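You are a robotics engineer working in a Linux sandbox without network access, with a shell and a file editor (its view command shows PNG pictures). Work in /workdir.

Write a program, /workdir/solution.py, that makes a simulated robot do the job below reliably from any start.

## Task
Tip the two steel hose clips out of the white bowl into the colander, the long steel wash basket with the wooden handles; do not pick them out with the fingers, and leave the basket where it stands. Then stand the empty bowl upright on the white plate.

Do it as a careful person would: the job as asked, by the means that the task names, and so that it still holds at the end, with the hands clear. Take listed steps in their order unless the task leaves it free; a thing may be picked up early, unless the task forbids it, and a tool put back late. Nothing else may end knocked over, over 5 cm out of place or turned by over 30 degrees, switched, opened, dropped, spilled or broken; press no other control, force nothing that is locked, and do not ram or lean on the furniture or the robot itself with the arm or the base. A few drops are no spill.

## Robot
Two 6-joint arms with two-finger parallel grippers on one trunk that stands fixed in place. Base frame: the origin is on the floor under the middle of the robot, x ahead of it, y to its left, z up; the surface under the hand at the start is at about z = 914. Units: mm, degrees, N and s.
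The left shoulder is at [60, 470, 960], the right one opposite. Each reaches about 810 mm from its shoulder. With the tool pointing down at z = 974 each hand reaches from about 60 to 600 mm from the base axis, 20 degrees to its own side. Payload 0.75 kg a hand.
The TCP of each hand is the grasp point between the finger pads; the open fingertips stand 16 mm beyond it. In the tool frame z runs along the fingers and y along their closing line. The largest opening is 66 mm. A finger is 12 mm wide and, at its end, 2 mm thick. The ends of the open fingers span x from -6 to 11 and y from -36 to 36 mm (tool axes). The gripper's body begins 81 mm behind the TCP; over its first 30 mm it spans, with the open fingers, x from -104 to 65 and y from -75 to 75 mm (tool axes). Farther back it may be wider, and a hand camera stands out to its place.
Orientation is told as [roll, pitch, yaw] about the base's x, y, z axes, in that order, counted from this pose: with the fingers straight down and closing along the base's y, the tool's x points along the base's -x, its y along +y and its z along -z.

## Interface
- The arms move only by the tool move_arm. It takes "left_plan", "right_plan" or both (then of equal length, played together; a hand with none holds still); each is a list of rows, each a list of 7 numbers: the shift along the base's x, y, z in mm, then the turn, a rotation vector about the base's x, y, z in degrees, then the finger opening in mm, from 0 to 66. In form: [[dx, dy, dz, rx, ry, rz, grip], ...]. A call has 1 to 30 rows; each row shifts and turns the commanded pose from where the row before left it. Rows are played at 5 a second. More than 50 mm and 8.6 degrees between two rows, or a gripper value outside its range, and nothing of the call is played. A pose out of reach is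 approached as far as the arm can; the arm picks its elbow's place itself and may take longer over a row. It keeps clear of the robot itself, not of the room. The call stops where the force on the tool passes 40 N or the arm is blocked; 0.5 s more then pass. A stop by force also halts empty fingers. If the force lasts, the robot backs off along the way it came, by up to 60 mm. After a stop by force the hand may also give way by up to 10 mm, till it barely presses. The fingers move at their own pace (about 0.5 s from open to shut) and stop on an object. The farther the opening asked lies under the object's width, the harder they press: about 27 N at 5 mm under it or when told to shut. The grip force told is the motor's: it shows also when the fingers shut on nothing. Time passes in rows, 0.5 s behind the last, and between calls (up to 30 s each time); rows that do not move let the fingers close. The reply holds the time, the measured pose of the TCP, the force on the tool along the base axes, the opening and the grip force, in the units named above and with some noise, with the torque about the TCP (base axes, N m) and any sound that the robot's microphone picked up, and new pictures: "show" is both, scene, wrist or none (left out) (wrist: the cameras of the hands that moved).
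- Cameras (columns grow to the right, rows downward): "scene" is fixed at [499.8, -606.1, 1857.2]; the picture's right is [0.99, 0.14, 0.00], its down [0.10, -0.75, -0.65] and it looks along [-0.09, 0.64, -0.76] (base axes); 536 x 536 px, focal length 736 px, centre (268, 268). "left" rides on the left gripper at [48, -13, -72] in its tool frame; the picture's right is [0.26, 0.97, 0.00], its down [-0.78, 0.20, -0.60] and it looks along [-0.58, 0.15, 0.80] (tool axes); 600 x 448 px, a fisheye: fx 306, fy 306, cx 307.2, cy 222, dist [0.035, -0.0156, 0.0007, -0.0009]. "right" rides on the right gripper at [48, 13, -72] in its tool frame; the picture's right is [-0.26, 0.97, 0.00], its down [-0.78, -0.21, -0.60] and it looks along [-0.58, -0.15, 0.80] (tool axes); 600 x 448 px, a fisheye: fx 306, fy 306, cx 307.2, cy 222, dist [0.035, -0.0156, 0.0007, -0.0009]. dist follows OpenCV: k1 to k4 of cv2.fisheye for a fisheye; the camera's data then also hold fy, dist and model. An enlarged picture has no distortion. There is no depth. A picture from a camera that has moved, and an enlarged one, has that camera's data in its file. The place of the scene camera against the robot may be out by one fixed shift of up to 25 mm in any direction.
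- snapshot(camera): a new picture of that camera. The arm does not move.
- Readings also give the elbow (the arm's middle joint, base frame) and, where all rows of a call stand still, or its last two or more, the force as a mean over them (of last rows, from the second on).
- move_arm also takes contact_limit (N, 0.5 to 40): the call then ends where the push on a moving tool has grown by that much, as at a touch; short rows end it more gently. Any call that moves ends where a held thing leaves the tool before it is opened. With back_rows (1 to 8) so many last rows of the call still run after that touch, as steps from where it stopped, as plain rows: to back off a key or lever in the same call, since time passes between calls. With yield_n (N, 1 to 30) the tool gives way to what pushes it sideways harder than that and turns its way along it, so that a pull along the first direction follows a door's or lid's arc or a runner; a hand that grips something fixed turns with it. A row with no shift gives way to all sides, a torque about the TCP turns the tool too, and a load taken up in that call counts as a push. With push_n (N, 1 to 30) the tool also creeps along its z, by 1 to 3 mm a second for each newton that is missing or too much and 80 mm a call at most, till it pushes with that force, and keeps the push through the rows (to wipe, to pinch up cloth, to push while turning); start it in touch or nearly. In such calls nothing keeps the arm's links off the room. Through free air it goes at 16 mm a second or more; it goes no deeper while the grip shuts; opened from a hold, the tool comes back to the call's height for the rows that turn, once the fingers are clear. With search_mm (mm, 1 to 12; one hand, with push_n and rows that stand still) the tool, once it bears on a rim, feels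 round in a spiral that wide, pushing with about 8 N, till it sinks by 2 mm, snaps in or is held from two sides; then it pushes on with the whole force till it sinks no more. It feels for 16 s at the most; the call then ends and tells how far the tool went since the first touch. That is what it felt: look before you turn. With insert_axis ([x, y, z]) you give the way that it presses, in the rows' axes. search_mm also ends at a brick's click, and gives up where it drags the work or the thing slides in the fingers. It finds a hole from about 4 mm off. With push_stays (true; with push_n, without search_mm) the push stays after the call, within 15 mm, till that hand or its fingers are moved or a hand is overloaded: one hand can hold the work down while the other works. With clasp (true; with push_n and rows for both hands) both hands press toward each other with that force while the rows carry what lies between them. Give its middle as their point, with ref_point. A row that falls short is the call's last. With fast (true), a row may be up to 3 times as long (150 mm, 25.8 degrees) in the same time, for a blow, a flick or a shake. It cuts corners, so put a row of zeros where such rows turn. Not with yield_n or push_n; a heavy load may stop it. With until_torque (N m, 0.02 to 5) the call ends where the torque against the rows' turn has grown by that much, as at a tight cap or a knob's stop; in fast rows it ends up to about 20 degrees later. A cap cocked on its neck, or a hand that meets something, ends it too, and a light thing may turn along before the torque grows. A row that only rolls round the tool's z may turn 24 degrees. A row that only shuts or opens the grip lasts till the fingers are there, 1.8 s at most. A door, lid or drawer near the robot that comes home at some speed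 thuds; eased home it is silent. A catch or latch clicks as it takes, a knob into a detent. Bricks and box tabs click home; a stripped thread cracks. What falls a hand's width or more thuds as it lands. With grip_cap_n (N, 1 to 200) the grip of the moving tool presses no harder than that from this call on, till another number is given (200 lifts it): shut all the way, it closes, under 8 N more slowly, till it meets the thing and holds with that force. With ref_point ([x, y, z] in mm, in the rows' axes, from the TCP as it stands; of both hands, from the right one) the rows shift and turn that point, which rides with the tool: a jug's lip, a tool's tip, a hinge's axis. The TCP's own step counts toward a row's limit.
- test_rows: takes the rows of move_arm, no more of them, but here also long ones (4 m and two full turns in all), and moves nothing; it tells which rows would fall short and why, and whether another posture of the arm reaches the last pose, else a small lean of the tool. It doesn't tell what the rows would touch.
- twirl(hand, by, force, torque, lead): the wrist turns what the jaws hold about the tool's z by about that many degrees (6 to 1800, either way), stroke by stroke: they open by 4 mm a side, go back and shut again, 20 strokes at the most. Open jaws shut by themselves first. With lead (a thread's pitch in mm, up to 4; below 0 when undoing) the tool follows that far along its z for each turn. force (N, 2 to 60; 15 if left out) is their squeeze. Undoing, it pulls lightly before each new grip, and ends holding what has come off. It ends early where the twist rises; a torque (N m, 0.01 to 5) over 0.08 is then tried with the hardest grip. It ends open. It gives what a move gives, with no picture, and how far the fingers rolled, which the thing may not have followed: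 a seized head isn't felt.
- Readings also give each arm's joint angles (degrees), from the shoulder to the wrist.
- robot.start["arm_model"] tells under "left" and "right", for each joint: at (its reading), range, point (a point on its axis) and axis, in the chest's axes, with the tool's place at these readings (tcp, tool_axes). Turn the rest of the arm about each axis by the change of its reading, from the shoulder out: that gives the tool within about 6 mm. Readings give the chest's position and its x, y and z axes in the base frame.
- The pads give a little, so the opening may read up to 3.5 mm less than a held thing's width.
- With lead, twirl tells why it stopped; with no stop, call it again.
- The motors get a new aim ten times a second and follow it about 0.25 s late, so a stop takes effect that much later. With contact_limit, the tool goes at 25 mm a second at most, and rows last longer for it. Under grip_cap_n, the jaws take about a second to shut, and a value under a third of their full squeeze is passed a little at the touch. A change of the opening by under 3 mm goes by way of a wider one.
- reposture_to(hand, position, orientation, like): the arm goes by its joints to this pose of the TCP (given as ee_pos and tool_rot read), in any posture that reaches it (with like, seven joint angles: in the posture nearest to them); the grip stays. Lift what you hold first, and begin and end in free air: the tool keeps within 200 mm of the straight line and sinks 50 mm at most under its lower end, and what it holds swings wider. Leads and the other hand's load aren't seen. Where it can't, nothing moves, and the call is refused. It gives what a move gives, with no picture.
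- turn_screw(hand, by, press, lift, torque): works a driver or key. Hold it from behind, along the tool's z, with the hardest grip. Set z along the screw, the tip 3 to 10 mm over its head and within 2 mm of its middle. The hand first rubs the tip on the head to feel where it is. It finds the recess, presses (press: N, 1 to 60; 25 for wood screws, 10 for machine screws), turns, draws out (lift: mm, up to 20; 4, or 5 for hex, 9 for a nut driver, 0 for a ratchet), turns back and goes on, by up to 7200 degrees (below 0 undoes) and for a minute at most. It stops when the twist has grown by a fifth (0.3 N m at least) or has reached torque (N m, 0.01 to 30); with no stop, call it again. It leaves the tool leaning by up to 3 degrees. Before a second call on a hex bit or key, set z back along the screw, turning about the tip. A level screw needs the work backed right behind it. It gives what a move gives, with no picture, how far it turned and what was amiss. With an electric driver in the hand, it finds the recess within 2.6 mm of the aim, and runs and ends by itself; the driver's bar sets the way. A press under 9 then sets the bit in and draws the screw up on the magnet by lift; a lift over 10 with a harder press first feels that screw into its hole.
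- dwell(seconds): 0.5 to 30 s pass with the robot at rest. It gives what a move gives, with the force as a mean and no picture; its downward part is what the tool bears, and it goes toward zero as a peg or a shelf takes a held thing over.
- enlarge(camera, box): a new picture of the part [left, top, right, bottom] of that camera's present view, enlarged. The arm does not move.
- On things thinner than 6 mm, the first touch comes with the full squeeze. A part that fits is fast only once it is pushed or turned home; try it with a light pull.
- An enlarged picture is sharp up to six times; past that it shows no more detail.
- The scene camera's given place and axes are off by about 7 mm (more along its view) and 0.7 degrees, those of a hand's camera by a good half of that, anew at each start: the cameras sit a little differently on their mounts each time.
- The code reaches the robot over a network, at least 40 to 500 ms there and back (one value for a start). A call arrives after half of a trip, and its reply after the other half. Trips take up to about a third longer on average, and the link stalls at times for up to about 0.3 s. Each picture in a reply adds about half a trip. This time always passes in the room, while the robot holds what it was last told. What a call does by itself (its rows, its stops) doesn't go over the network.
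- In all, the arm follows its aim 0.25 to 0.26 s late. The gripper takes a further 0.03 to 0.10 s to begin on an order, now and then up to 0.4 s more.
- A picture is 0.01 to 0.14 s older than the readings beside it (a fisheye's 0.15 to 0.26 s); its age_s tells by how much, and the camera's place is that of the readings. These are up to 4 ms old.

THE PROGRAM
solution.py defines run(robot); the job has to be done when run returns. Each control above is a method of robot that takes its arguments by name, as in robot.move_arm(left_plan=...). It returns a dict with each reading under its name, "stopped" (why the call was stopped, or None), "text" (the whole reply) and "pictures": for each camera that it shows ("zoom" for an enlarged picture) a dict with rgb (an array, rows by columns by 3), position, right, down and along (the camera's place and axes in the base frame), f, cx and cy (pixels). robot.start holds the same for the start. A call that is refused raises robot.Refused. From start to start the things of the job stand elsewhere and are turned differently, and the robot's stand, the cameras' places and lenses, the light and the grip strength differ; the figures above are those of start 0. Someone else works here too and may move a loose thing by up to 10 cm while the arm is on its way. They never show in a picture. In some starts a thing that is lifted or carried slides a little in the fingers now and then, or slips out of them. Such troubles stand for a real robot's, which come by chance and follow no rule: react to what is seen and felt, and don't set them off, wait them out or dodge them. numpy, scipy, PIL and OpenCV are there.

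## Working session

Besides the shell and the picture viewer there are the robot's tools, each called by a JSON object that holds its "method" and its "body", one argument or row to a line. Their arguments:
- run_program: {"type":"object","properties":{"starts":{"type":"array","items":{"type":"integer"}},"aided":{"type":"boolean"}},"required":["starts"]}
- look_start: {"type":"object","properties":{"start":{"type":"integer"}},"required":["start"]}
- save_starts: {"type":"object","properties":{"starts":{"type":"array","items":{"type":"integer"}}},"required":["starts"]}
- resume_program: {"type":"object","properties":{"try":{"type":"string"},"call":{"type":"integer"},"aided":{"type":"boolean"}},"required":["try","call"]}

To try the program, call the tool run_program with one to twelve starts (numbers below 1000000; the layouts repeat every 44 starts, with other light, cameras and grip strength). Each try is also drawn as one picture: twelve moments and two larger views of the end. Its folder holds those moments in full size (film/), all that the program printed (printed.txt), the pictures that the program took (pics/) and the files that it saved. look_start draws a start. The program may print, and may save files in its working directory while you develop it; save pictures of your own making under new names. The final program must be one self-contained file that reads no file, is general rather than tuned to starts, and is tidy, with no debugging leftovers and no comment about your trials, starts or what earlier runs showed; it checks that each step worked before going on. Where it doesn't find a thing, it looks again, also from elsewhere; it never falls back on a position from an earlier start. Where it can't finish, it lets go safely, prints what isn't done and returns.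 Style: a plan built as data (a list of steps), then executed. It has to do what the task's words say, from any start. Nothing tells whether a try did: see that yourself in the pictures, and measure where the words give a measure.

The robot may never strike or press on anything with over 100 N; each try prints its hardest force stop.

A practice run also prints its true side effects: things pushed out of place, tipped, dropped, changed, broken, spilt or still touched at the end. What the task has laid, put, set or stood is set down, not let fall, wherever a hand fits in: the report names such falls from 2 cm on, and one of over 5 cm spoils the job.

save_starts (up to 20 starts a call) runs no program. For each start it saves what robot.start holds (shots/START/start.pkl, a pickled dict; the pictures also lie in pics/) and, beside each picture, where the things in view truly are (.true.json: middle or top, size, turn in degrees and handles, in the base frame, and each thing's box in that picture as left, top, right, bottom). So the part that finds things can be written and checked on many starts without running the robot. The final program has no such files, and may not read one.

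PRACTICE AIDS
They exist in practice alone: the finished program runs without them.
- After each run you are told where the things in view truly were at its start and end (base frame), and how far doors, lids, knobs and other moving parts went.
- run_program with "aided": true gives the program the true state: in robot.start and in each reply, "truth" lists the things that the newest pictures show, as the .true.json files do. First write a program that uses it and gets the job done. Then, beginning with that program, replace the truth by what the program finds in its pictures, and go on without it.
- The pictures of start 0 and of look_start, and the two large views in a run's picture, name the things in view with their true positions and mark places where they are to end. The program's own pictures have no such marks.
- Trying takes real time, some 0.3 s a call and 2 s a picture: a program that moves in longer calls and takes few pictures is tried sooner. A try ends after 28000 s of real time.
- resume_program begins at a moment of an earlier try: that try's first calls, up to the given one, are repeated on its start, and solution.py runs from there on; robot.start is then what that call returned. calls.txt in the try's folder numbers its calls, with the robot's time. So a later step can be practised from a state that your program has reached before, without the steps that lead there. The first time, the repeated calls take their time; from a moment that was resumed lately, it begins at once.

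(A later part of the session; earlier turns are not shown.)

{"method": "run_program", "body": {
  "starts": [56,97,132,133,134,135,140,141,142,143,144,145],
  "aided": true
}}

```text
start 56: the program ran to its end; ended at 92 s after 56 calls; force stops 0; side effects: none; picture: runs/015_start56/film.png
truly, at the start (base frame, mm): cereal bowl middle [470.0, 100.0, 948.0], turned -90.0 degrees; colander middle [470.0, -80.0, 963.0], turned 0.0 degrees; hose clip middle [468.0, 87.0, 930.0], turned -89.0 degrees; hose clip middle [472.0, 113.0, 930.0], turned -89.0 degrees; plate top [377.0, 336.0, 920.0], turned 100.0 degrees; side plate middle [377.0, 336.0, 924.0], turned 100.0 degrees; wood screw middle [595.0, -550.0, 968.0], slid to 0.0 (shut 0.0, open 24.0); sponge middle [585.0, 410.0, 930.0]; timber cleat middle [595.0, -550.0, 933.0], turned -90.0 degrees; spoon middle [605.0, -365.0, 923.0], turned -2.0 degrees; microfibre cloth middle [610.0, 663.0, 917.0], its own corners [[498.0, 775.0, 917.0], [497.0, 552.0, 917.0], [721.0, 550.0, 918.0], [723.0, 775.0, 918.0]], 100% lying open
truly, at the end (base frame, mm): cereal bowl middle [381.0, 335.0, 954.0], turned -107.0 degrees; colander middle [470.0, -80.0, 963.0], turned 0.0 degrees; hose clip middle [419.0, -75.0, 923.0], turned -9.0 degrees; hose clip middle [392.0, -75.0, 923.0], turned -9.0 degrees; plate top [377.0, 336.0, 920.0], turned 100.0 degrees; side plate middle [377.0, 336.0, 924.0], turned 100.0 degrees; wood screw middle [595.0, -550.0, 968.0], slid to 0.0 (shut 0.0, open 24.0); sponge middle [585.0, 410.0, 930.0]; timber cleat middle [595.0, -550.0, 933.0], turned -90.0 degrees; spoon middle [605.0, -365.0, 923.0], turned -2.0 degrees; microfibre cloth middle [610.0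, 663.0, 917.0], its own corners [[498.0, 775.0, 917.0], [497.0, 552.0, 917.0], [721.0, 550.0, 918.0], [723.0, 775.0, 918.0]], 100% lying open
truly, parts that move: wood screw slides from 0 (shut) to 24 (open) mm: 0 at the start, 0 to 0 on the way, 0 at the end; cloth drawer slides from 0 (shut) to 380 (open) mm: 0 at the start, 0 to 0 on the way, 0 at the end; tool drawer slides from 0 (shut) to 380 (open) mm: 0 at the start, 0 to 0 on the way, 0 at the end
Done.

start 97: the program ran to its end; ended at 149 s after 61 calls; force stops 0; side effects: none; picture: runs/015_start97/film.png
truly, at the start (base frame, mm): cereal bowl middle [470.0, 150.0, 948.0], turned -90.0 degrees; colander middle [470.0, -30.0, 963.0], turned 0.0 degrees; hose clip middle [468.0, 137.0, 930.0], turned -89.0 degrees; hose clip middle [472.0, 163.0, 930.0], turned -89.0 degrees; plate top [364.0, 379.0, 920.0], turned -117.0 degrees; side plate middle [364.0, 379.0, 924.0], turned -117.0 degrees; wood screw middle [595.0, -500.0, 968.0], slid to 0.0 (shut 0.0, open 24.0); sponge middle [585.0, 460.0, 930.0]; timber cleat middle [595.0, -500.0, 933.0], turned -90.0 degrees; cross screwdriver middle [545.0, -750.0, 929.0], turned -86.0 degrees; spoon middle [605.0, -315.0, 923.0], turned -2.0 degrees
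truly, at the end (base frame, mm): cereal bowl middle [363.0, 385.0, 954.0], turned -106.0 degrees; colander middle [470.0, -30.0, 963.0], turned 0.0 degrees; hose clip middle [435.0, 15.0, 923.0], turned -26.0 degrees; plate top [364.0, 379.0, 920.0], turned -117.0 degrees; side plate middle [364.0, 379.0, 924.0], turned -117.0 degrees; wood screw middle [595.0, -500.0, 968.0], slid to 0.0 (shut 0.0, open 24.0); sponge middle [585.0, 460.0, 930.0]; timber cleat middle [595.0, -500.0, 933.0], turned -90.0 degrees; cross screwdriver middle [545.0, -750.0, 929.0], turned -86.0 degrees; spoon middle [605.0, -315.0, 923.0], turned -2.0 degrees
truly, parts that move: wood screw slides from 0 (shut) to 24 (open) mm: 0 at the start, 0 to 0 on the way, 0 at the end; cloth drawer slides from 0 (shut) to 380 (open) mm: 0 at the start, 0 to 0 on the way, 0 at the end; tool drawer slides from 0 (shut) to 380 (open) mm: 0 at the start, 0 to 0 on the way, 0 at the end
Done.

start 132: the program ran to its end; ended at 94 s after 54 calls; force stops 0; side effects: none; picture: runs/015_start132/film.png
truly, at the start (base frame, mm): cereal bowl middle [520.0, 100.0, 948.0], turned -90.0 degrees; colander middle [478.0, -89.0, 963.0], turned 178.0 degrees; hose clip middle [518.0, 87.0, 930.0], turned -89.0 degrees; hose clip middle [522.0, 113.0, 930.0], turned -89.0 degrees; plate top [414.0, 357.0, 920.0], turned 166.0 degrees; side plate middle [414.0, 357.0, 924.0], turned 166.0 degrees; wood screw middle [645.0, -550.0, 968.0], slid to 0.0 (shut 0.0, open 24.0); sponge middle [635.0, 410.0, 930.0]; timber cleat middle [645.0, -550.0, 933.0], turned -90.0 degrees
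truly, at the end (base frame, mm): cereal bowl middle [408.0, 363.0, 954.0], turned -104.0 degrees; colander middle [478.0, -89.0, 963.0], turned 178.0 degrees; hose clip middle [452.0, -54.0, 923.0], turned -89.0 degrees; hose clip middle [448.0, -27.0, 923.0], turned -89.0 degrees; plate top [414.0, 357.0, 920.0], turned 166.0 degrees; side plate middle [414.0, 357.0, 924.0], turned 166.0 degrees; wood screw middle [645.0, -550.0, 968.0], slid to 0.0 (shut 0.0, open 24.0); sponge middle [635.0, 410.0, 930.0]; timber cleat middle [645.0, -550.0, 933.0], turned -90.0 degrees
truly, parts that move: wood screw slides from 0 (shut) to 24 (open) mm: 0 at the start, 0 to 0 on the way, 0 at the end; cloth drawer slides from 0 (shut) to 380 (open) mm: 0 at the start, 0 to 0 on the way, 0 at the end; tool drawer slides from 0 (shut) to 380 (open) mm: 0 at the start, 0 to 0 on the way, 0 at the end; dishwasher start button slides from 0 (shut) to 3 (open) mm: -0 at the start, -0 to -0 on the way, -0 at the end
Done.

start 133: the program ran to its end; ended at 145 s after 75 calls; force stops 0; side effects: none; picture: runs/015_start133/film.png
truly, at the start (base frame, mm): cereal bowl middle [620.0, 0.0, 948.0], turned -90.0 degrees; colander middle [594.0, -239.0, 963.0], turned -163.0 degrees; hose clip middle [618.0, -13.0, 930.0], turned -89.0 degrees; hose clip middle [622.0, 13.0, 930.0], turned -89.0 degrees; plate top [531.0, 274.0, 920.0], turned -101.0 degrees; side plate middle [531.0, 274.0, 924.0], turned -101.0 degrees
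truly, at the end (base frame, mm): cereal bowl middle [531.0, 280.0, 954.0], turned -45.0 degrees; colander middle [594.0, -239.0, 963.0], turned -164.0 degrees; hose clip middle [565.0, -311.0, 923.0], turned -110.0 degrees; hose clip middle [571.0, -285.0, 923.0], turned -110.0 degrees; plate top [531.0, 274.0, 920.0], turned -101.0 degrees; side plate middle [531.0, 274.0, 924.0], turned -101.0 degrees
truly, parts that move: cloth drawer slides from 0 (shut) to 380 (open) mm: 0 at the start, 0 to 0 on the way, 0 at the end; tool drawer slides from 0 (shut) to 380 (open) mm: 0 at the start, 0 to 0 on the way, 0 at the end; dishwasher start button slides from 0 (shut) to 3 (open) mm: -0 at the start, -0 to -0 on the way, -0 at the end
Not done: the clips are not tipped into the basket.

start 134: the program ran to its end; ended at 90 s after 53 calls; force stops 0; side effects: none; picture: runs/015_start134/film.png
truly, at the start (base frame, mm): cereal bowl middle [520.0, 100.0, 948.0], turned -90.0 degrees; colander middle [520.0, -80.0, 963.0], turned 0.0 degrees; hose clip middle [518.0, 87.0, 930.0], turned -89.0 degrees; hose clip middle [522.0, 113.0, 930.0], turned -89.0 degrees; plate top [383.0, 347.0, 920.0], turned -4.0 degrees; side plate middle [383.0, 347.0, 924.0], turned -4.0 degrees; wood screw middle [645.0, -550.0, 968.0], slid to 0.0 (shut 0.0, open 24.0); sponge middle [635.0, 410.0, 930.0]; timber cleat middle [645.0, -550.0, 933.0], turned -90.0 degrees
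truly, at the end (base frame, mm): cereal bowl middle [383.0, 344.0, 954.0], turned -107.0 degrees; colander middle [520.0, -80.0, 963.0], turned 0.0 degrees; hose clip middle [439.0, -43.0, 923.0], turned -43.0 degrees; hose clip middle [417.0, -28.0, 923.0], turned -43.0 degrees; plate top [383.0, 347.0, 920.0], turned -4.0 degrees; side plate middle [383.0, 347.0, 924.0], turned -4.0 degrees; wood screw middle [645.0, -550.0, 968.0], slid to 0.0 (shut 0.0, open 24.0); sponge middle [635.0, 410.0, 930.0]; timber cleat middle [645.0, -550.0, 933.0], turned -90.0 degrees
truly, parts that move: wood screw slides from 0 (shut) to 24 (open) mm: 0 at the start, 0 to 0 on the way, 0 at the end; cloth drawer slides from 0 (shut) to 380 (open) mm: 0 at the start, 0 to 0 on the way, 0 at the end; tool drawer slides from 0 (shut) to 380 (open) mm: 0 at the start, 0 to 0 on the way, 0 at the end; dishwasher start button slides from 0 (shut) to 3 (open) mm: -0 at the start, -0 to -0 on the way, -0 at the end
Done.

start 135: the program ran to its end; ended at 146 s after 78 calls; force stops 0; side effects: none; picture: runs/015_start135/film.png
truly, at the start (base frame, mm): cereal bowl middle [470.0, 150.0, 948.0], turned -90.0 degrees; colander middle [471.0, -76.0, 963.0], turned 179.0 degrees; hose clip middle [468.0, 137.0, 930.0], turned -89.0 degrees; hose clip middle [472.0, 163.0, 930.0], turned -89.0 degrees; plate top [393.0, 392.0, 920.0], turned 164.0 degrees; side plate middle [393.0, 392.0, 924.0], turned 164.0 degrees; wood screw middle [595.0, -500.0, 968.0], slid to 0.0 (shut 0.0, open 24.0); sponge middle [585.0, 460.0, 930.0]; timber cleat middle [595.0, -500.0, 933.0], turned -90.0 degrees; cross screwdriver middle [545.0, -750.0, 929.0], turned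 -86.0 degrees; spoon middle [605.0, -315.0, 923.0], turned -2.0 degrees
truly, at the end (base frame, mm): cereal bowl middle [387.0, 398.0, 954.0], turned -105.0 degrees; colander middle [471.0, -79.0, 963.0], turned 179.0 degrees; hose clip middle [419.0, -78.0, 923.0], turned 0.0 degrees; hose clip middle [392.0, -82.0, 923.0], turned 0.0 degrees; plate top [393.0, 392.0, 920.0], turned 164.0 degrees; side plate middle [393.0, 392.0, 924.0], turned 164.0 degrees; wood screw middle [595.0, -500.0, 968.0], slid to 0.0 (shut 0.0, open 24.0); sponge middle [585.0, 460.0, 930.0]; timber cleat middle [595.0, -500.0, 933.0], turned -90.0 degrees; cross screwdriver middle [545.0, -750.0, 929.0], turned -86.0 degrees; spoon middle [605.0, -315.0, 923.0], turned -2.0 degrees
truly, parts that move: wood screw slides from 0 (shut) to 24 (open) mm: 0 at the start, 0 to 0 on the way, 0 at the end; cloth drawer slides from 0 (shut) to 380 (open) mm: 0 at the start, 0 to 0 on the way, 0 at the end; tool drawer slides from 0 (shut) to 380 (open) mm: 0 at the start, 0 to 0 on the way, 0 at the end
Setback: the bowl slipped out of the fingers.
Done.

start 140: the program ran to its end; ended at 92 s after 51 calls; force stops 0; side effects: none; picture: runs/015_start140/film.png
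truly, at the start (base frame, mm): cereal bowl middle [470.0, 200.0, 948.0], turned -90.0 degrees; colander middle [445.0, -61.0, 963.0], turned -179.0 degrees; hose clip middle [468.0, 187.0, 930.0], turned -89.0 degrees; hose clip middle [472.0, 213.0, 930.0], turned -89.0 degrees; plate top [344.0, 505.0, 920.0], turned 104.0 degrees; side plate middle [344.0, 505.0, 924.0], turned 104.0 degrees; wood screw middle [595.0, -450.0, 968.0], slid to 0.0 (shut 0.0, open 24.0); sponge middle [585.0, 510.0, 930.0]; timber cleat middle [595.0, -450.0, 933.0], turned -90.0 degrees; cross screwdriver middle [545.0, -700.0, 929.0], turned -86.0 degrees; cloth drawer middle [462.0, 354.0, 759.0], slid to 0.0 (shut 0.0, open 380.0)
truly, at the end (base frame, mm): cereal bowl middle [337.0, 510.0, 954.0], turned -80.0 degrees; colander middle [445.0, -61.0, 963.0], turned -179.0 degrees; hose clip middle [387.0, 0.0, 941.0], turned 8.0 degrees; hose clip middle [360.0, 0.0, 941.0], turned 7.0 degrees; plate top [344.0, 505.0, 920.0], turned 104.0 degrees; side plate middle [344.0, 505.0, 924.0], turned 104.0 degrees; wood screw middle [595.0, -450.0, 968.0], slid to 0.0 (shut 0.0, open 24.0); sponge middle [585.0, 510.0, 930.0]; timber cleat middle [595.0, -450.0, 933.0], turned -90.0 degrees; cross screwdriver middle [545.0, -700.0, 929.0], turned -86.0 degrees; cloth drawer middle [462.0, 354.0, 759.0], slid to 0.0 (shut 0.0, open 380.0)
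truly, parts that move: wood screw slides from 0 (shut) to 24 (open) mm: 0 at the start, 0 to 0 on the way, 0 at the end; cloth drawer slides from 0 (shut) to 380 (open) mm: 0 at the start, 0 to 0 on the way, 0 at the end; tool drawer slides from 0 (shut) to 380 (open) mm: 0 at the start, 0 to 0 on the way, 0 at the end; dishwasher start button slides from 0 (shut) to 3 (open) mm: -0 at the start, -0 to -0 on the way, -0 at the end
Done.

start 141: the program ran to its end; ended at 106 s after 61 calls; force stops 0; side effects: none; picture: runs/015_start141/film.png
truly, at the start (base frame, mm): cereal bowl middle [470.0, 150.0, 948.0], turned -90.0 degrees; colander middle [470.0, -30.0, 963.0], turned 0.0 degrees; hose clip middle [468.0, 137.0, 930.0], turned -89.0 degrees; hose clip middle [472.0, 163.0, 930.0], turned -89.0 degrees; plate top [364.0, 379.0, 920.0], turned -117.0 degrees; side plate middle [364.0, 379.0, 924.0], turned -117.0 degrees; wood screw middle [595.0, -500.0, 968.0], slid to 0.0 (shut 0.0, open 24.0); sponge middle [585.0, 460.0, 930.0]; timber cleat middle [595.0, -500.0, 933.0], turned -90.0 degrees; cross screwdriver middle [545.0, -750.0, 929.0], turned -86.0 degrees; spoon middle [605.0, -315.0, 923.0], turned -2.0 degrees
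truly, at the end (base frame, mm): cereal bowl middle [362.0, 372.0, 954.0], turned -113.0 degrees; colander middle [470.0, -30.0, 963.0], turned 0.0 degrees; hose clip middle [430.0, -19.0, 923.0], turned -10.0 degrees; hose clip middle [403.0, -18.0, 923.0], turned -10.0 degrees; plate top [364.0, 379.0, 920.0], turned -117.0 degrees; side plate middle [364.0, 379.0, 924.0], turned -117.0 degrees; wood screw middle [595.0, -500.0, 968.0], slid to 0.0 (shut 0.0, open 24.0); sponge middle [585.0, 460.0, 930.0]; timber cleat middle [595.0, -500.0, 933.0], turned -90.0 degrees; cross screwdriver middle [545.0, -750.0, 929.0], turned -86.0 degrees; spoon middle [605.0, -315.0, 923.0], turned -2.0 degrees
truly, parts that move: wood screw slides from 0 (shut) to 24 (open) mm: 0 at the start, 0 to 0 on the way, 0 at the end; cloth drawer slides from 0 (shut) to 380 (open) mm: 0 at the start, 0 to 0 on the way, 0 at the end; tool drawer slides from 0 (shut) to 380 (open) mm: 0 at the start, 0 to 0 on the way, 0 at the end
Done.

start 142: the program ran to its end; ended at 84 s after 51 calls; force stops 0; side effects: none; picture: runs/015_start142/film.png
truly, at the start (base frame, mm): cereal bowl middle [470.0, 200.0, 948.0], turned -90.0 degrees; colander middle [417.0, -81.0, 963.0], turned -173.0 degrees; hose clip middle [468.0, 187.0, 930.0], turned -89.0 degrees; hose clip middle [472.0, 213.0, 930.0], turned -89.0 degrees; plate top [328.0, 435.0, 920.0], turned -179.0 degrees; side plate middle [328.0, 435.0, 924.0], turned -179.0 degrees; wood screw middle [595.0, -450.0, 968.0], slid to 0.0 (shut 0.0, open 24.0); sponge middle [585.0, 510.0, 930.0]; timber cleat middle [595.0, -450.0, 933.0], turned -90.0 degrees; cross screwdriver middle [545.0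, -700.0, 929.0], turned -86.0 degrees; cloth drawer middle [462.0, 354.0, 759.0], slid to 0.0 (shut 0.0, open 380.0)
truly, at the end (base frame, mm): cereal bowl middle [323.0, 439.0, 954.0], turned -112.0 degrees; colander middle [417.0, -81.0, 963.0], turned -173.0 degrees; hose clip middle [391.0, -56.0, 923.0], turned -14.0 degrees; hose clip middle [365.0, -54.0, 923.0], turned -14.0 degrees; plate top [328.0, 435.0, 920.0], turned -179.0 degrees; side plate middle [328.0, 435.0, 924.0], turned -179.0 degrees; wood screw middle [595.0, -450.0, 968.0], slid to 0.0 (shut 0.0, open 24.0); sponge middle [585.0, 510.0, 930.0]; timber cleat middle [595.0, -450.0, 933.0], turned -90.0 degrees; cross screwdriver middle [545.0, -700.0, 929.0], turned -86.0 degrees; cloth drawer middle [462.0, 354.0, 759.0], slid to 0.0 (shut 0.0, open 380.0)
truly, parts that move: wood screw slides from 0 (shut) to 24 (open) mm: 0 at the start, 0 to 0 on the way, 0 at the end; cloth drawer slides from 0 (shut) to 380 (open) mm: 0 at the start, 0 to 0 on the way, 0 at the end; tool drawer slides from 0 (shut) to 380 (open) mm: 0 at the start, 0 to 0 on the way, 0 at the end
Done.

start 143: the program ran to its end; ended at 202 s after 104 calls; force stops 0; side effects: none; picture: runs/015_start143/film.png
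truly, at the start (base frame, mm): cereal bowl middle [520.0, 0.0, 948.0], turned -90.0 degrees; colander middle [490.0, -288.0, 963.0], turned 4.0 degrees; hose clip middle [518.0, -13.0, 930.0], turned -89.0 degrees; hose clip middle [522.0, 13.0, 930.0], turned -89.0 degrees; plate top [390.0, 241.0, 920.0], turned -6.0 degrees; side plate middle [390.0, 241.0, 924.0], turned -6.0 degrees; wood screw middle [645.0, -650.0, 968.0], slid to 0.0 (shut 0.0, open 24.0); sponge middle [635.0, 310.0, 930.0]; microfibre cloth middle [660.0, 563.0, 917.0], its own corners [[548.0, 675.0, 917.0], [547.0, 452.0, 917.0], [771.0, 450.0, 918.0], [773.0, 675.0, 918.0]], 100% lying open; timber cleat middle [645.0, -650.0, 933.0], turned -90.0 degrees
truly, at the end (base frame, mm): cereal bowl middle [397.0, 233.0, 954.0], turned -85.0 degrees; colander middle [490.0, -288.0, 963.0], turned 4.0 degrees; hose clip middle [535.0, -336.0, 923.0], turned -143.0 degrees; hose clip middle [554.0, -317.0, 923.0], turned -143.0 degrees; plate top [390.0, 241.0, 920.0], turned -6.0 degrees; side plate middle [390.0, 241.0, 924.0], turned -6.0 degrees; sponge middle [635.0, 310.0, 930.0]; wood screw middle [645.0, -650.0, 968.0], slid to 0.0 (shut 0.0, open 24.0); microfibre cloth middle [660.0, 563.0, 917.0], its own corners [[548.0, 675.0, 917.0], [547.0, 452.0, 917.0], [771.0, 450.0, 918.0], [773.0, 675.0, 918.0]], 100% lying open
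truly, parts that move: wood screw slides from 0 (shut) to 24 (open) mm: 0 at the start, 0 to 0 on the way, 0 at the end; cloth drawer slides from 0 (shut) to 380 (open) mm: 0 at the start, 0 to 0 on the way, 0 at the end; tool drawer slides from 0 (shut) to 380 (open) mm: 0 at the start, 0 to 0 on the way, 0 at the end
Setback: the left hand cannot hold the bowl upright at that place.
Setback: the left hand cannot hold the bowl upright at that place.
Done.

start 144: the program ran to its end; ended at 114 s after 55 calls; force stops 0; side effects: none; picture: runs/015_start144/film.png
truly, at the start (base frame, mm): cereal bowl middle [470.0, 100.0, 948.0], turned -90.0 degrees; colander middle [470.0, -80.0, 963.0], turned 0.0 degrees; hose clip middle [468.0, 87.0, 930.0], turned -89.0 degrees; hose clip middle [472.0, 113.0, 930.0], turned -89.0 degrees; plate top [377.0, 336.0, 920.0], turned 100.0 degrees; side plate middle [377.0, 336.0, 924.0], turned 100.0 degrees; wood screw middle [595.0, -550.0, 968.0], slid to 0.0 (shut 0.0, open 24.0); sponge middle [585.0, 410.0, 930.0]; timber cleat middle [595.0, -550.0, 933.0], turned -90.0 degrees; spoon middle [605.0, -365.0, 923.0], turned -2.0 degrees; microfibre cloth middle [610.0, 663.0, 917.0], its own corners [[498.0, 775.0, 917.0], [497.0, 552.0, 917.0], [721.0, 550.0, 918.0], [723.0, 775.0, 918.0]], 100% lying open
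truly, at the end (base frame, mm): cereal bowl middle [384.0, 330.0, 954.0], turned -108.0 degrees; colander middle [470.0, -80.0, 963.0], turned 0.0 degrees; hose clip middle [437.0, -70.0, 923.0], turned -1.0 degrees; hose clip middle [410.0, -73.0, 923.0], turned -1.0 degrees; plate top [377.0, 336.0, 920.0], turned 100.0 degrees; side plate middle [377.0, 336.0, 924.0], turned 100.0 degrees; wood screw middle [595.0, -550.0, 968.0], slid to 0.0 (shut 0.0, open 24.0); sponge middle [585.0, 410.0, 930.0]; timber cleat middle [595.0, -550.0, 933.0], turned -90.0 degrees; spoon middle [605.0, -365.0, 923.0], turned -2.0 degrees; microfibre cloth middle [610.0, 663.0, 917.0], its own corners [[498.0, 775.0, 917.0], [497.0, 552.0, 917.0], [721.0, 550.0, 918.0], [723.0, 775.0, 918.0]], 100% lying open
truly, parts that move: wood screw slides from 0 (shut) to 24 (open) mm: 0 at the start, 0 to 0 on the way, 0 at the end; cloth drawer slides from 0 (shut) to 380 (open) mm: 0 at the start, 0 to 0 on the way, 0 at the end; tool drawer slides from 0 (shut) to 380 (open) mm: 0 at the start, 0 to 0 on the way, 0 at the end
Done.

start 145: the program ran to its end; ended at 89 s after 51 calls; force stops 0; side effects: none; picture: runs/015_start145/film.png
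truly, at the start (base frame, mm): cereal bowl middle [470.0, 150.0, 948.0], turned -90.0 degrees; colander middle [421.0, -106.0, 963.0], turned 177.0 degrees; hose clip middle [468.0, 137.0, 930.0], turned -89.0 degrees; hose clip middle [472.0, 163.0, 930.0], turned -89.0 degrees; plate top [394.0, 395.0, 920.0], turned 57.0 degrees; side plate middle [394.0, 395.0, 924.0], turned 57.0 degrees; wood screw middle [595.0, -500.0, 968.0], slid to 0.0 (shut 0.0, open 24.0); sponge middle [585.0, 460.0, 930.0]; timber cleat middle [595.0, -500.0, 933.0], turned -90.0 degrees; cross screwdriver middle [545.0, -750.0, 929.0], turned -86.0 degrees; spoon middle [605.0, -315.0, 923.0], turned -2.0 degrees
truly, at the end (base frame, mm): cereal bowl middle [388.0, 389.0, 954.0], turned -106.0 degrees; colander middle [421.0, -106.0, 963.0], turned 177.0 degrees; hose clip middle [406.0, -65.0, 923.0], turned -6.0 degrees; hose clip middle [380.0, -67.0, 923.0], turned -6.0 degrees; plate top [394.0, 395.0, 920.0], turned 57.0 degrees; side plate middle [394.0, 395.0, 924.0], turned 57.0 degrees; wood screw middle [595.0, -500.0, 968.0], slid to 0.0 (shut 0.0, open 24.0); sponge middle [585.0, 460.0, 930.0]; timber cleat middle [595.0, -500.0, 933.0], turned -90.0 degrees; cross screwdriver middle [545.0, -750.0, 929.0], turned -86.0 degrees; spoon middle [605.0, -315.0, 923.0], turned -2.0 degrees
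truly, parts that move: wood screw slides from 0 (shut) to 24 (open) mm: 0 at the start, 0 to 0 on the way, 0 at the end; cloth drawer slides from 0 (shut) to 380 (open) mm: 0 at the start, 0 to 0 on the way, 0 at the end; tool drawer slides from 0 (shut) to 380 (open) mm: 0 at the start, 0 to 0 on the way, 0 at the end
Done.
```

```bash
cd /workdir; echo 133; grep -E "clutter|held|^[A-Z]" runs/015_start133/log.txt | cut -c1-60 | tr '\n' ';'; echo; echo 135; sed -n '/^LIFT/,/^SURVEY/p' runs/015_start135/log.txt | cut -c1-140 | head -9; echo 140; sed -n '/^POUR/,/^STAND/p' runs/015_start140/log.txt | cut -c1-140 | grep -v clutter; echo 143; sed -n '/^RELEASE/,/^LIFT/p' runs/015_start143/log.txt | grep -E "mv|wrist|PRINT|mount|PLAN" | cut -c1-130 | head -32; grep mount runs/015_start143/log.txt
```

```text
133
SURVEY 0.0;CALIBRATE 0.0;PLAN [('grasp', 'right', 45), ('lift', 'right'), ('pour', 'r;GRASP 14.2;  held 21 [ 4. 11. 10.] [11.  7.] tilt 16;  clutter 21 0;LIFT 41.5;  held 23 [-11.   4.  -9.] [ 0. 13.] tilt 5;  clutter 23 0;POUR 45.0;  held 25 [-10.   5.  -8.] [-0. 13.] tilt 6;  clutter 25 0;  held 28 [-5. 10. -5.] [-2. 12.] tilt 40;  clutter 28 0;  held 31 [-2. 10. -4.] [-2. 11.] tilt 97;  clutter 31 0;  held 33 [-5. 11. -4.] [-2. 11.] tilt 5;  clutter 33 0;STAND_ON_COUNTER 75.2;  held 35 [-7.  8. -5.] [-1. 12.] tilt 6;  clutter 35 0;RELEASE 87.1;  clutter 41 0;GRASP 97.9;  clutter 44 0;  clutter 49 0;  held 55 [-1. -5.  9.] [ 3. -4.] tilt 7;  clutter 55 0;LIFT 114.1;  held 57 [ 2. -7.  6.] [ 1. -5.] tilt 9;  clutter 57 0;STAND_ON_PLATE 117.3;  held 59 [-3. -7.  4.] [ 2. -5.] tilt 7;  clutter 59 0;  held 63 [ 2. -7.  6.] [ 1. -5.] tilt 8;  clutter 63 0;RELEASE 132.4;  clutter 71 0;SURVEY 142.9;PRINT Not done: the clips are not tipped into the basket.;END 142.9 real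 275;
135
LIFT 37.3
  mv 24 l [ 409.  183. 1004.] e [ -2.   2. -30.] q [428. -27.  54. -71.] F 14 op 10.1 B [468. 159. 991.] 6
  held 25 [-4. -6. -5.] [ 9. -7.] tilt 4
  clutter 25 33
POUR 40.1
   ! 26 stopped in row 12 (left hand): the held thing left the tool; the commanded pose is now the measured one None
  mv 26 l [ 365.   73. 1099.] e [ 58. 118. -16.] q [ 507.  -13.   65. -100.] F 23 op 0.0 B [400.  85. 948.] 0
PRINT Setback: the bowl slipped out of the fingers.
  mv 27 l [ 302.  473. 1169.] e [ 1.  3. 11.] q [480.  -2. 113.   2.] F 10 op 65.8 B [400.  85. 948.] 0
140
POUR 35.3
  mv 23 l [ 288.  -32. 1088.] e [ -1.   6. -15.] q [ 517.   -4.   55. -113.] F 26 op 10.0 B [ 346.  -61. 1080.] 1
  held 24 [-0. -9.  2.] [-0. -4.] tilt 1
  see 25 basket scene OK [446. -57. 995.] z 16 sl 0 sup 0.50 sh 0.88 True err [1. 4.] yaw 1.2
  see 25 basket scene no [418. -63. 995.] z 5 sl 0 sup 0.18 sh 0.88 True err [-27.  -2.] yaw 1.8
  see 25 basket scene no [ 427. -104.  995.] z -77 sl 0 sup 0.12 sh 0.91 True err [-18. -43.] yaw 1.3
  see 25 basket scene no [476. -59. 995.] z -4 sl 0 sup 0.07 sh 0.87 True err [31.  2.] yaw 1.4
  see 25 basket scene OK [398. -59. 995.] z 37 sl 0 sup 0.32 sh 0.88 True err [-47.   2.] yaw 0.5
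  see 25 basket scene no [445. -14. 995.] z 14 sl 0 sup 0.02 sh 0.86 True err [ 0. 47.] yaw 1.3
  see 25 basket scene no [459. -98. 995.] z -35 sl 0 sup -0.09 sh 0.90 True err [ 14. -37.] yaw 1.3
  see 25 basket scene no [398. -93. 995.] z 38 sl 0 sup 0.05 sh 0.90 False err [-47. -32.] yaw 0.4
  see 25 basket scene no [410. -28. 995.] z 45 sl 0 sup -0.04 sh 0.86 True err [-35.  33.] yaw -11.5
  see 25 basket scene no [445.   7. 995.] z 15 sl 0 sup -0.12 sh 0.87 True err [ 0. 68.] yaw 0.5
  see 25 basket scene no [ 398. -121.  995.] z 39 sl 0 sup -0.02 sh 0.94 False err [-47. -60.] yaw 0.5
  see 25 basket scene no [ 437. -126.  995.] z 61 sl 0 sup -0.11 sh 0.94 True err [ -8. -65.] yaw 2.8
  see 25 basket scene OK [446. -58. 995.] z 14 sl 0 sup 0.52 sh 0.88 True err [1. 3.] yaw 1.5
  mv 26 l [ 282.  -40. 1109.] e [  1.   1. -15.] q [ 525.  -52.   65. -107.] F 16 op 10.0 B [ 323.  -72. 1066.] 44
  held 27 [ -2. -10.   1.] [-1. -5.] tilt 46
  see 28 basket scene OK [446. -59. 995.] z 18 sl 0 sup 0.51 sh 0.91 True err [1. 2.] yaw 2.2
  see 28 basket scene no [413. -61. 995.] z -18 sl 0 sup 0.20 sh 0.91 True err [-32.   0.] yaw 1.4
  see 28 basket scene no [467. -59. 995.] z -5 sl 0 sup 0.11 sh 0.91 True err [22.  2.] yaw 1.4
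  see 28 basket scene no [ 427. -103.  995.] z -77 sl 0 sup 0.10 sh 0.90 True err [-18. -42.] yaw 1.1
  see 28 basket scene no [ 459. -100.  995.] z -37 sl 0 sup -0.05 sh 0.90 True err [ 14. -39.] yaw 0.4
  see 28 basket scene no [390. -63. 995.] z 7 sl 0 sup 0.13 sh 0.90 True err [-55.  -2.] yaw 0.7
  see 28 basket scene no [444. -17. 995.] z 13 sl 0 sup -0.02 sh 0.92 True err [-1. 44.] yaw 2.6
  see 28 basket scene no [398. -93. 995.] z 38 sl 0 sup 0.08 sh 0.90 False err [-47. -32.] yaw 0.4
  see 28 basket scene no [401. -45. 995.] z 53 sl 0 sup 0.08 sh 0.92 True err [-44.  16.] yaw -4.8
  see 28 basket scene no [441.  -1. 995.] z 47 sl 0 sup -0.19 sh 0.92 True err [-4. 60.] yaw -4.9
  see 28 basket scene no [403.   5. 995.] z 57 sl 0 sup -0.17 sh 0.92 True err [-42.  66.] yaw -0.2
  see 28 basket scene no [ 399. -177.  995.] z 39 sl 0 sup -0.13 sh 0.93 True err [ -46. -116.] yaw -0.2
  see 28 basket scene OK [445. -58. 995.] z 16 sl 0 sup 0.52 sh 0.91 True err [-0.  3.] yaw 1.7
  mv 29 l [ 314.  -29. 1145.] e [ -0.  -2. -14.] q [ 505. -103.   80. -111.] F 2 op 9.9 B [ 308.  -78. 1093.] 102
  held 30 [ -0. -10.   0.] [-1. -4.] tilt 104
  mv 31 l [ 291.  -41. 1067.] e [  3.  -4. -37.] q [ 519.   -4.   54. -114.] F 27 op 10.0 B [ 349.  -69. 1058.] 2
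  held 32 [  0. -10.   2.] [-1. -4.] tilt 1
STAND_ON_PLATE 64.2
143
  mv 41 r [394.  12. 966.] e [0. 0. 0.] q [496. -10.  38. -97.] F 2 op 46.0 B [458.  31. 948.] 0
  mv 42 r [383.  -6. 995.] e [ 1.  7. -7.] q [488. -10.  41. -97.] F 20 op 46.0 B [458.  31. 948.] 0
  mv 43 r [ 378.  -17. 1097.] e [  2.   8. -13.] q [ 530.   -8.   60. -100.] F 10 op 65.9 B [458.  31. 948.] 0
  see 44 bowl wrist OK [449.  40. 980.] z 7 sl 6 sup 0.93 sh 0.84 True err [-9.  9.]
  mv 45 r [ 305. -466. 1165.] e [4. 4. 7.] q [478.  -2. 112.   1.] F 10 op 65.9 B [458.  31. 948.] 0
  mv 46 l [ 387.  122. 1089.] e [-1.  4. -7.] q [475. -27.  61. -78.] F 14 op 65.9 B [458.  31. 948.] 0
  see 47 bowl wrist OK [455.  40. 961.] z -24 sl 2 sup 0.91 sh 0.90 True err [-3.  9.]
PRINT Setback: the left hand cannot hold the bowl upright at that place.
  mv 51 l [ 305.  470. 1150.] e [ 4. -0. -8.] q [464.  -0. 109.   0.] F 8 op 65.9 B [458.  31. 948.] 0
  mv 55 l [ 374.   84. 1090.] e [-1.  3. -7.] q [ 477.  -11.   53. -106.] F 15 op 65.9 B [458.  31. 948.] 0
  see 56 bowl wrist OK [461.  39. 973.] z -13 sl 3 sup 0.92 sh 0.89 True err [3. 8.]
PLAN [('grasp', 'left', 25), ('lift', 'left'), ('stand_on_plate', 'left'), ('release', 'left'), ('sight_bowl', 'left'), ('park', '
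  mv 59 l [ 398.  117. 1083.] e [-2.  0. -6.] q [478. -28.  60. -77.] F 16 op 65.9 B [458.  31. 948.] 0
  see 60 bowl wrist OK [457.  39. 963.] z -22 sl 2 sup 0.92 sh 0.93 True err [-1.  8.]
PRINT Setback: the left hand cannot hold the bowl upright at that place.
  mv 64 l [ 304.  469. 1151.] e [ 3. -1. -7.] q [464.  -0. 109.  -0.] F 10 op 65.9 B [458.  31. 948.] 0
  mv 68 l [ 376.   83. 1090.] e [-2.  2. -7.] q [ 478.  -11.   53. -106.] F 15 op 65.9 B [458.  31. 948.] 0
  see 69 bowl wrist OK [460.  38. 973.] z -13 sl 3 sup 0.93 sh 0.90 True err [2. 7.]
PLAN [('grasp', 'left', 25), ('lift', 'left'), ('stand_on_plate', 'left'), ('release', 'left'), ('sight_bowl', 'left'), ('park', '
  mv 72 l [ 398.  116. 1084.] e [-0. -0. -5.] q [479. -28.  60. -77.] F 10 op 65.9 B [458.  31. 948.] 0
  see 73 bowl wrist OK [460.  39. 968.] z -19 sl 4 sup 0.93 sh 0.94 True err [2. 8.]
  mv 77 l [ 401.   92. 1013.] e [ 0.  2. -1.] q [463. -27.  50. -81.] F 7 op 65.9 B [458.  31. 948.] 0
  see 78 bowl wrist OK [461.  33. 974.] z -16 sl 7 sup 0.93 sh 0.72 True err [3. 2.]
  mv 79 l [401.  91. 983.] e [ 0. -0. -1.] q [449. -30.  45. -78.] F 7 op 65.9 B [458.  31. 948.] 0
  mv 81 l [405.  67. 942.] e [-2.  2. -6.] q [455. -31.  41. -77.] F 14 op 46.0 B [458.  31. 948.] 0
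  mv 83 l [406.  65. 945.] e [-0. -0. -3.] q [456. -31.  40. -77.] F 6 op 9.7 B [464.  36. 952.] 8
  mv 97 l [350. 278. 948.] e [-0.  0.  0.] q [340. -37.  57. -27.] F 3 op 46.2 B [397. 233. 954.] 0
  mv 98 l [349. 301. 979.] e [-1. -0. -7.] q [353. -35.  65. -29.] F 10 op 46.2 B [397. 233. 954.] 0
  mv 99 l [ 353.  312. 1088.] e [ 3. -1. -7.] q [422. -32.  84. -39.] F 9 op 65.9 B [397. 233. 954.] 0
  see 100 bowl wrist OK [398. 241. 978.] z -12 sl 7 sup 0.93 sh 0.94 True err [1. 8.]
  mv 101 l [ 306.  468. 1156.] e [ 5. -2. -2.] q [469.  -1. 110.   1.] F 10 op 65.9 B [397. 233. 954.] 0
PRINT Done.
  mount [ 0.  6. -1.]
  mount [-2.  1. -1.]
```

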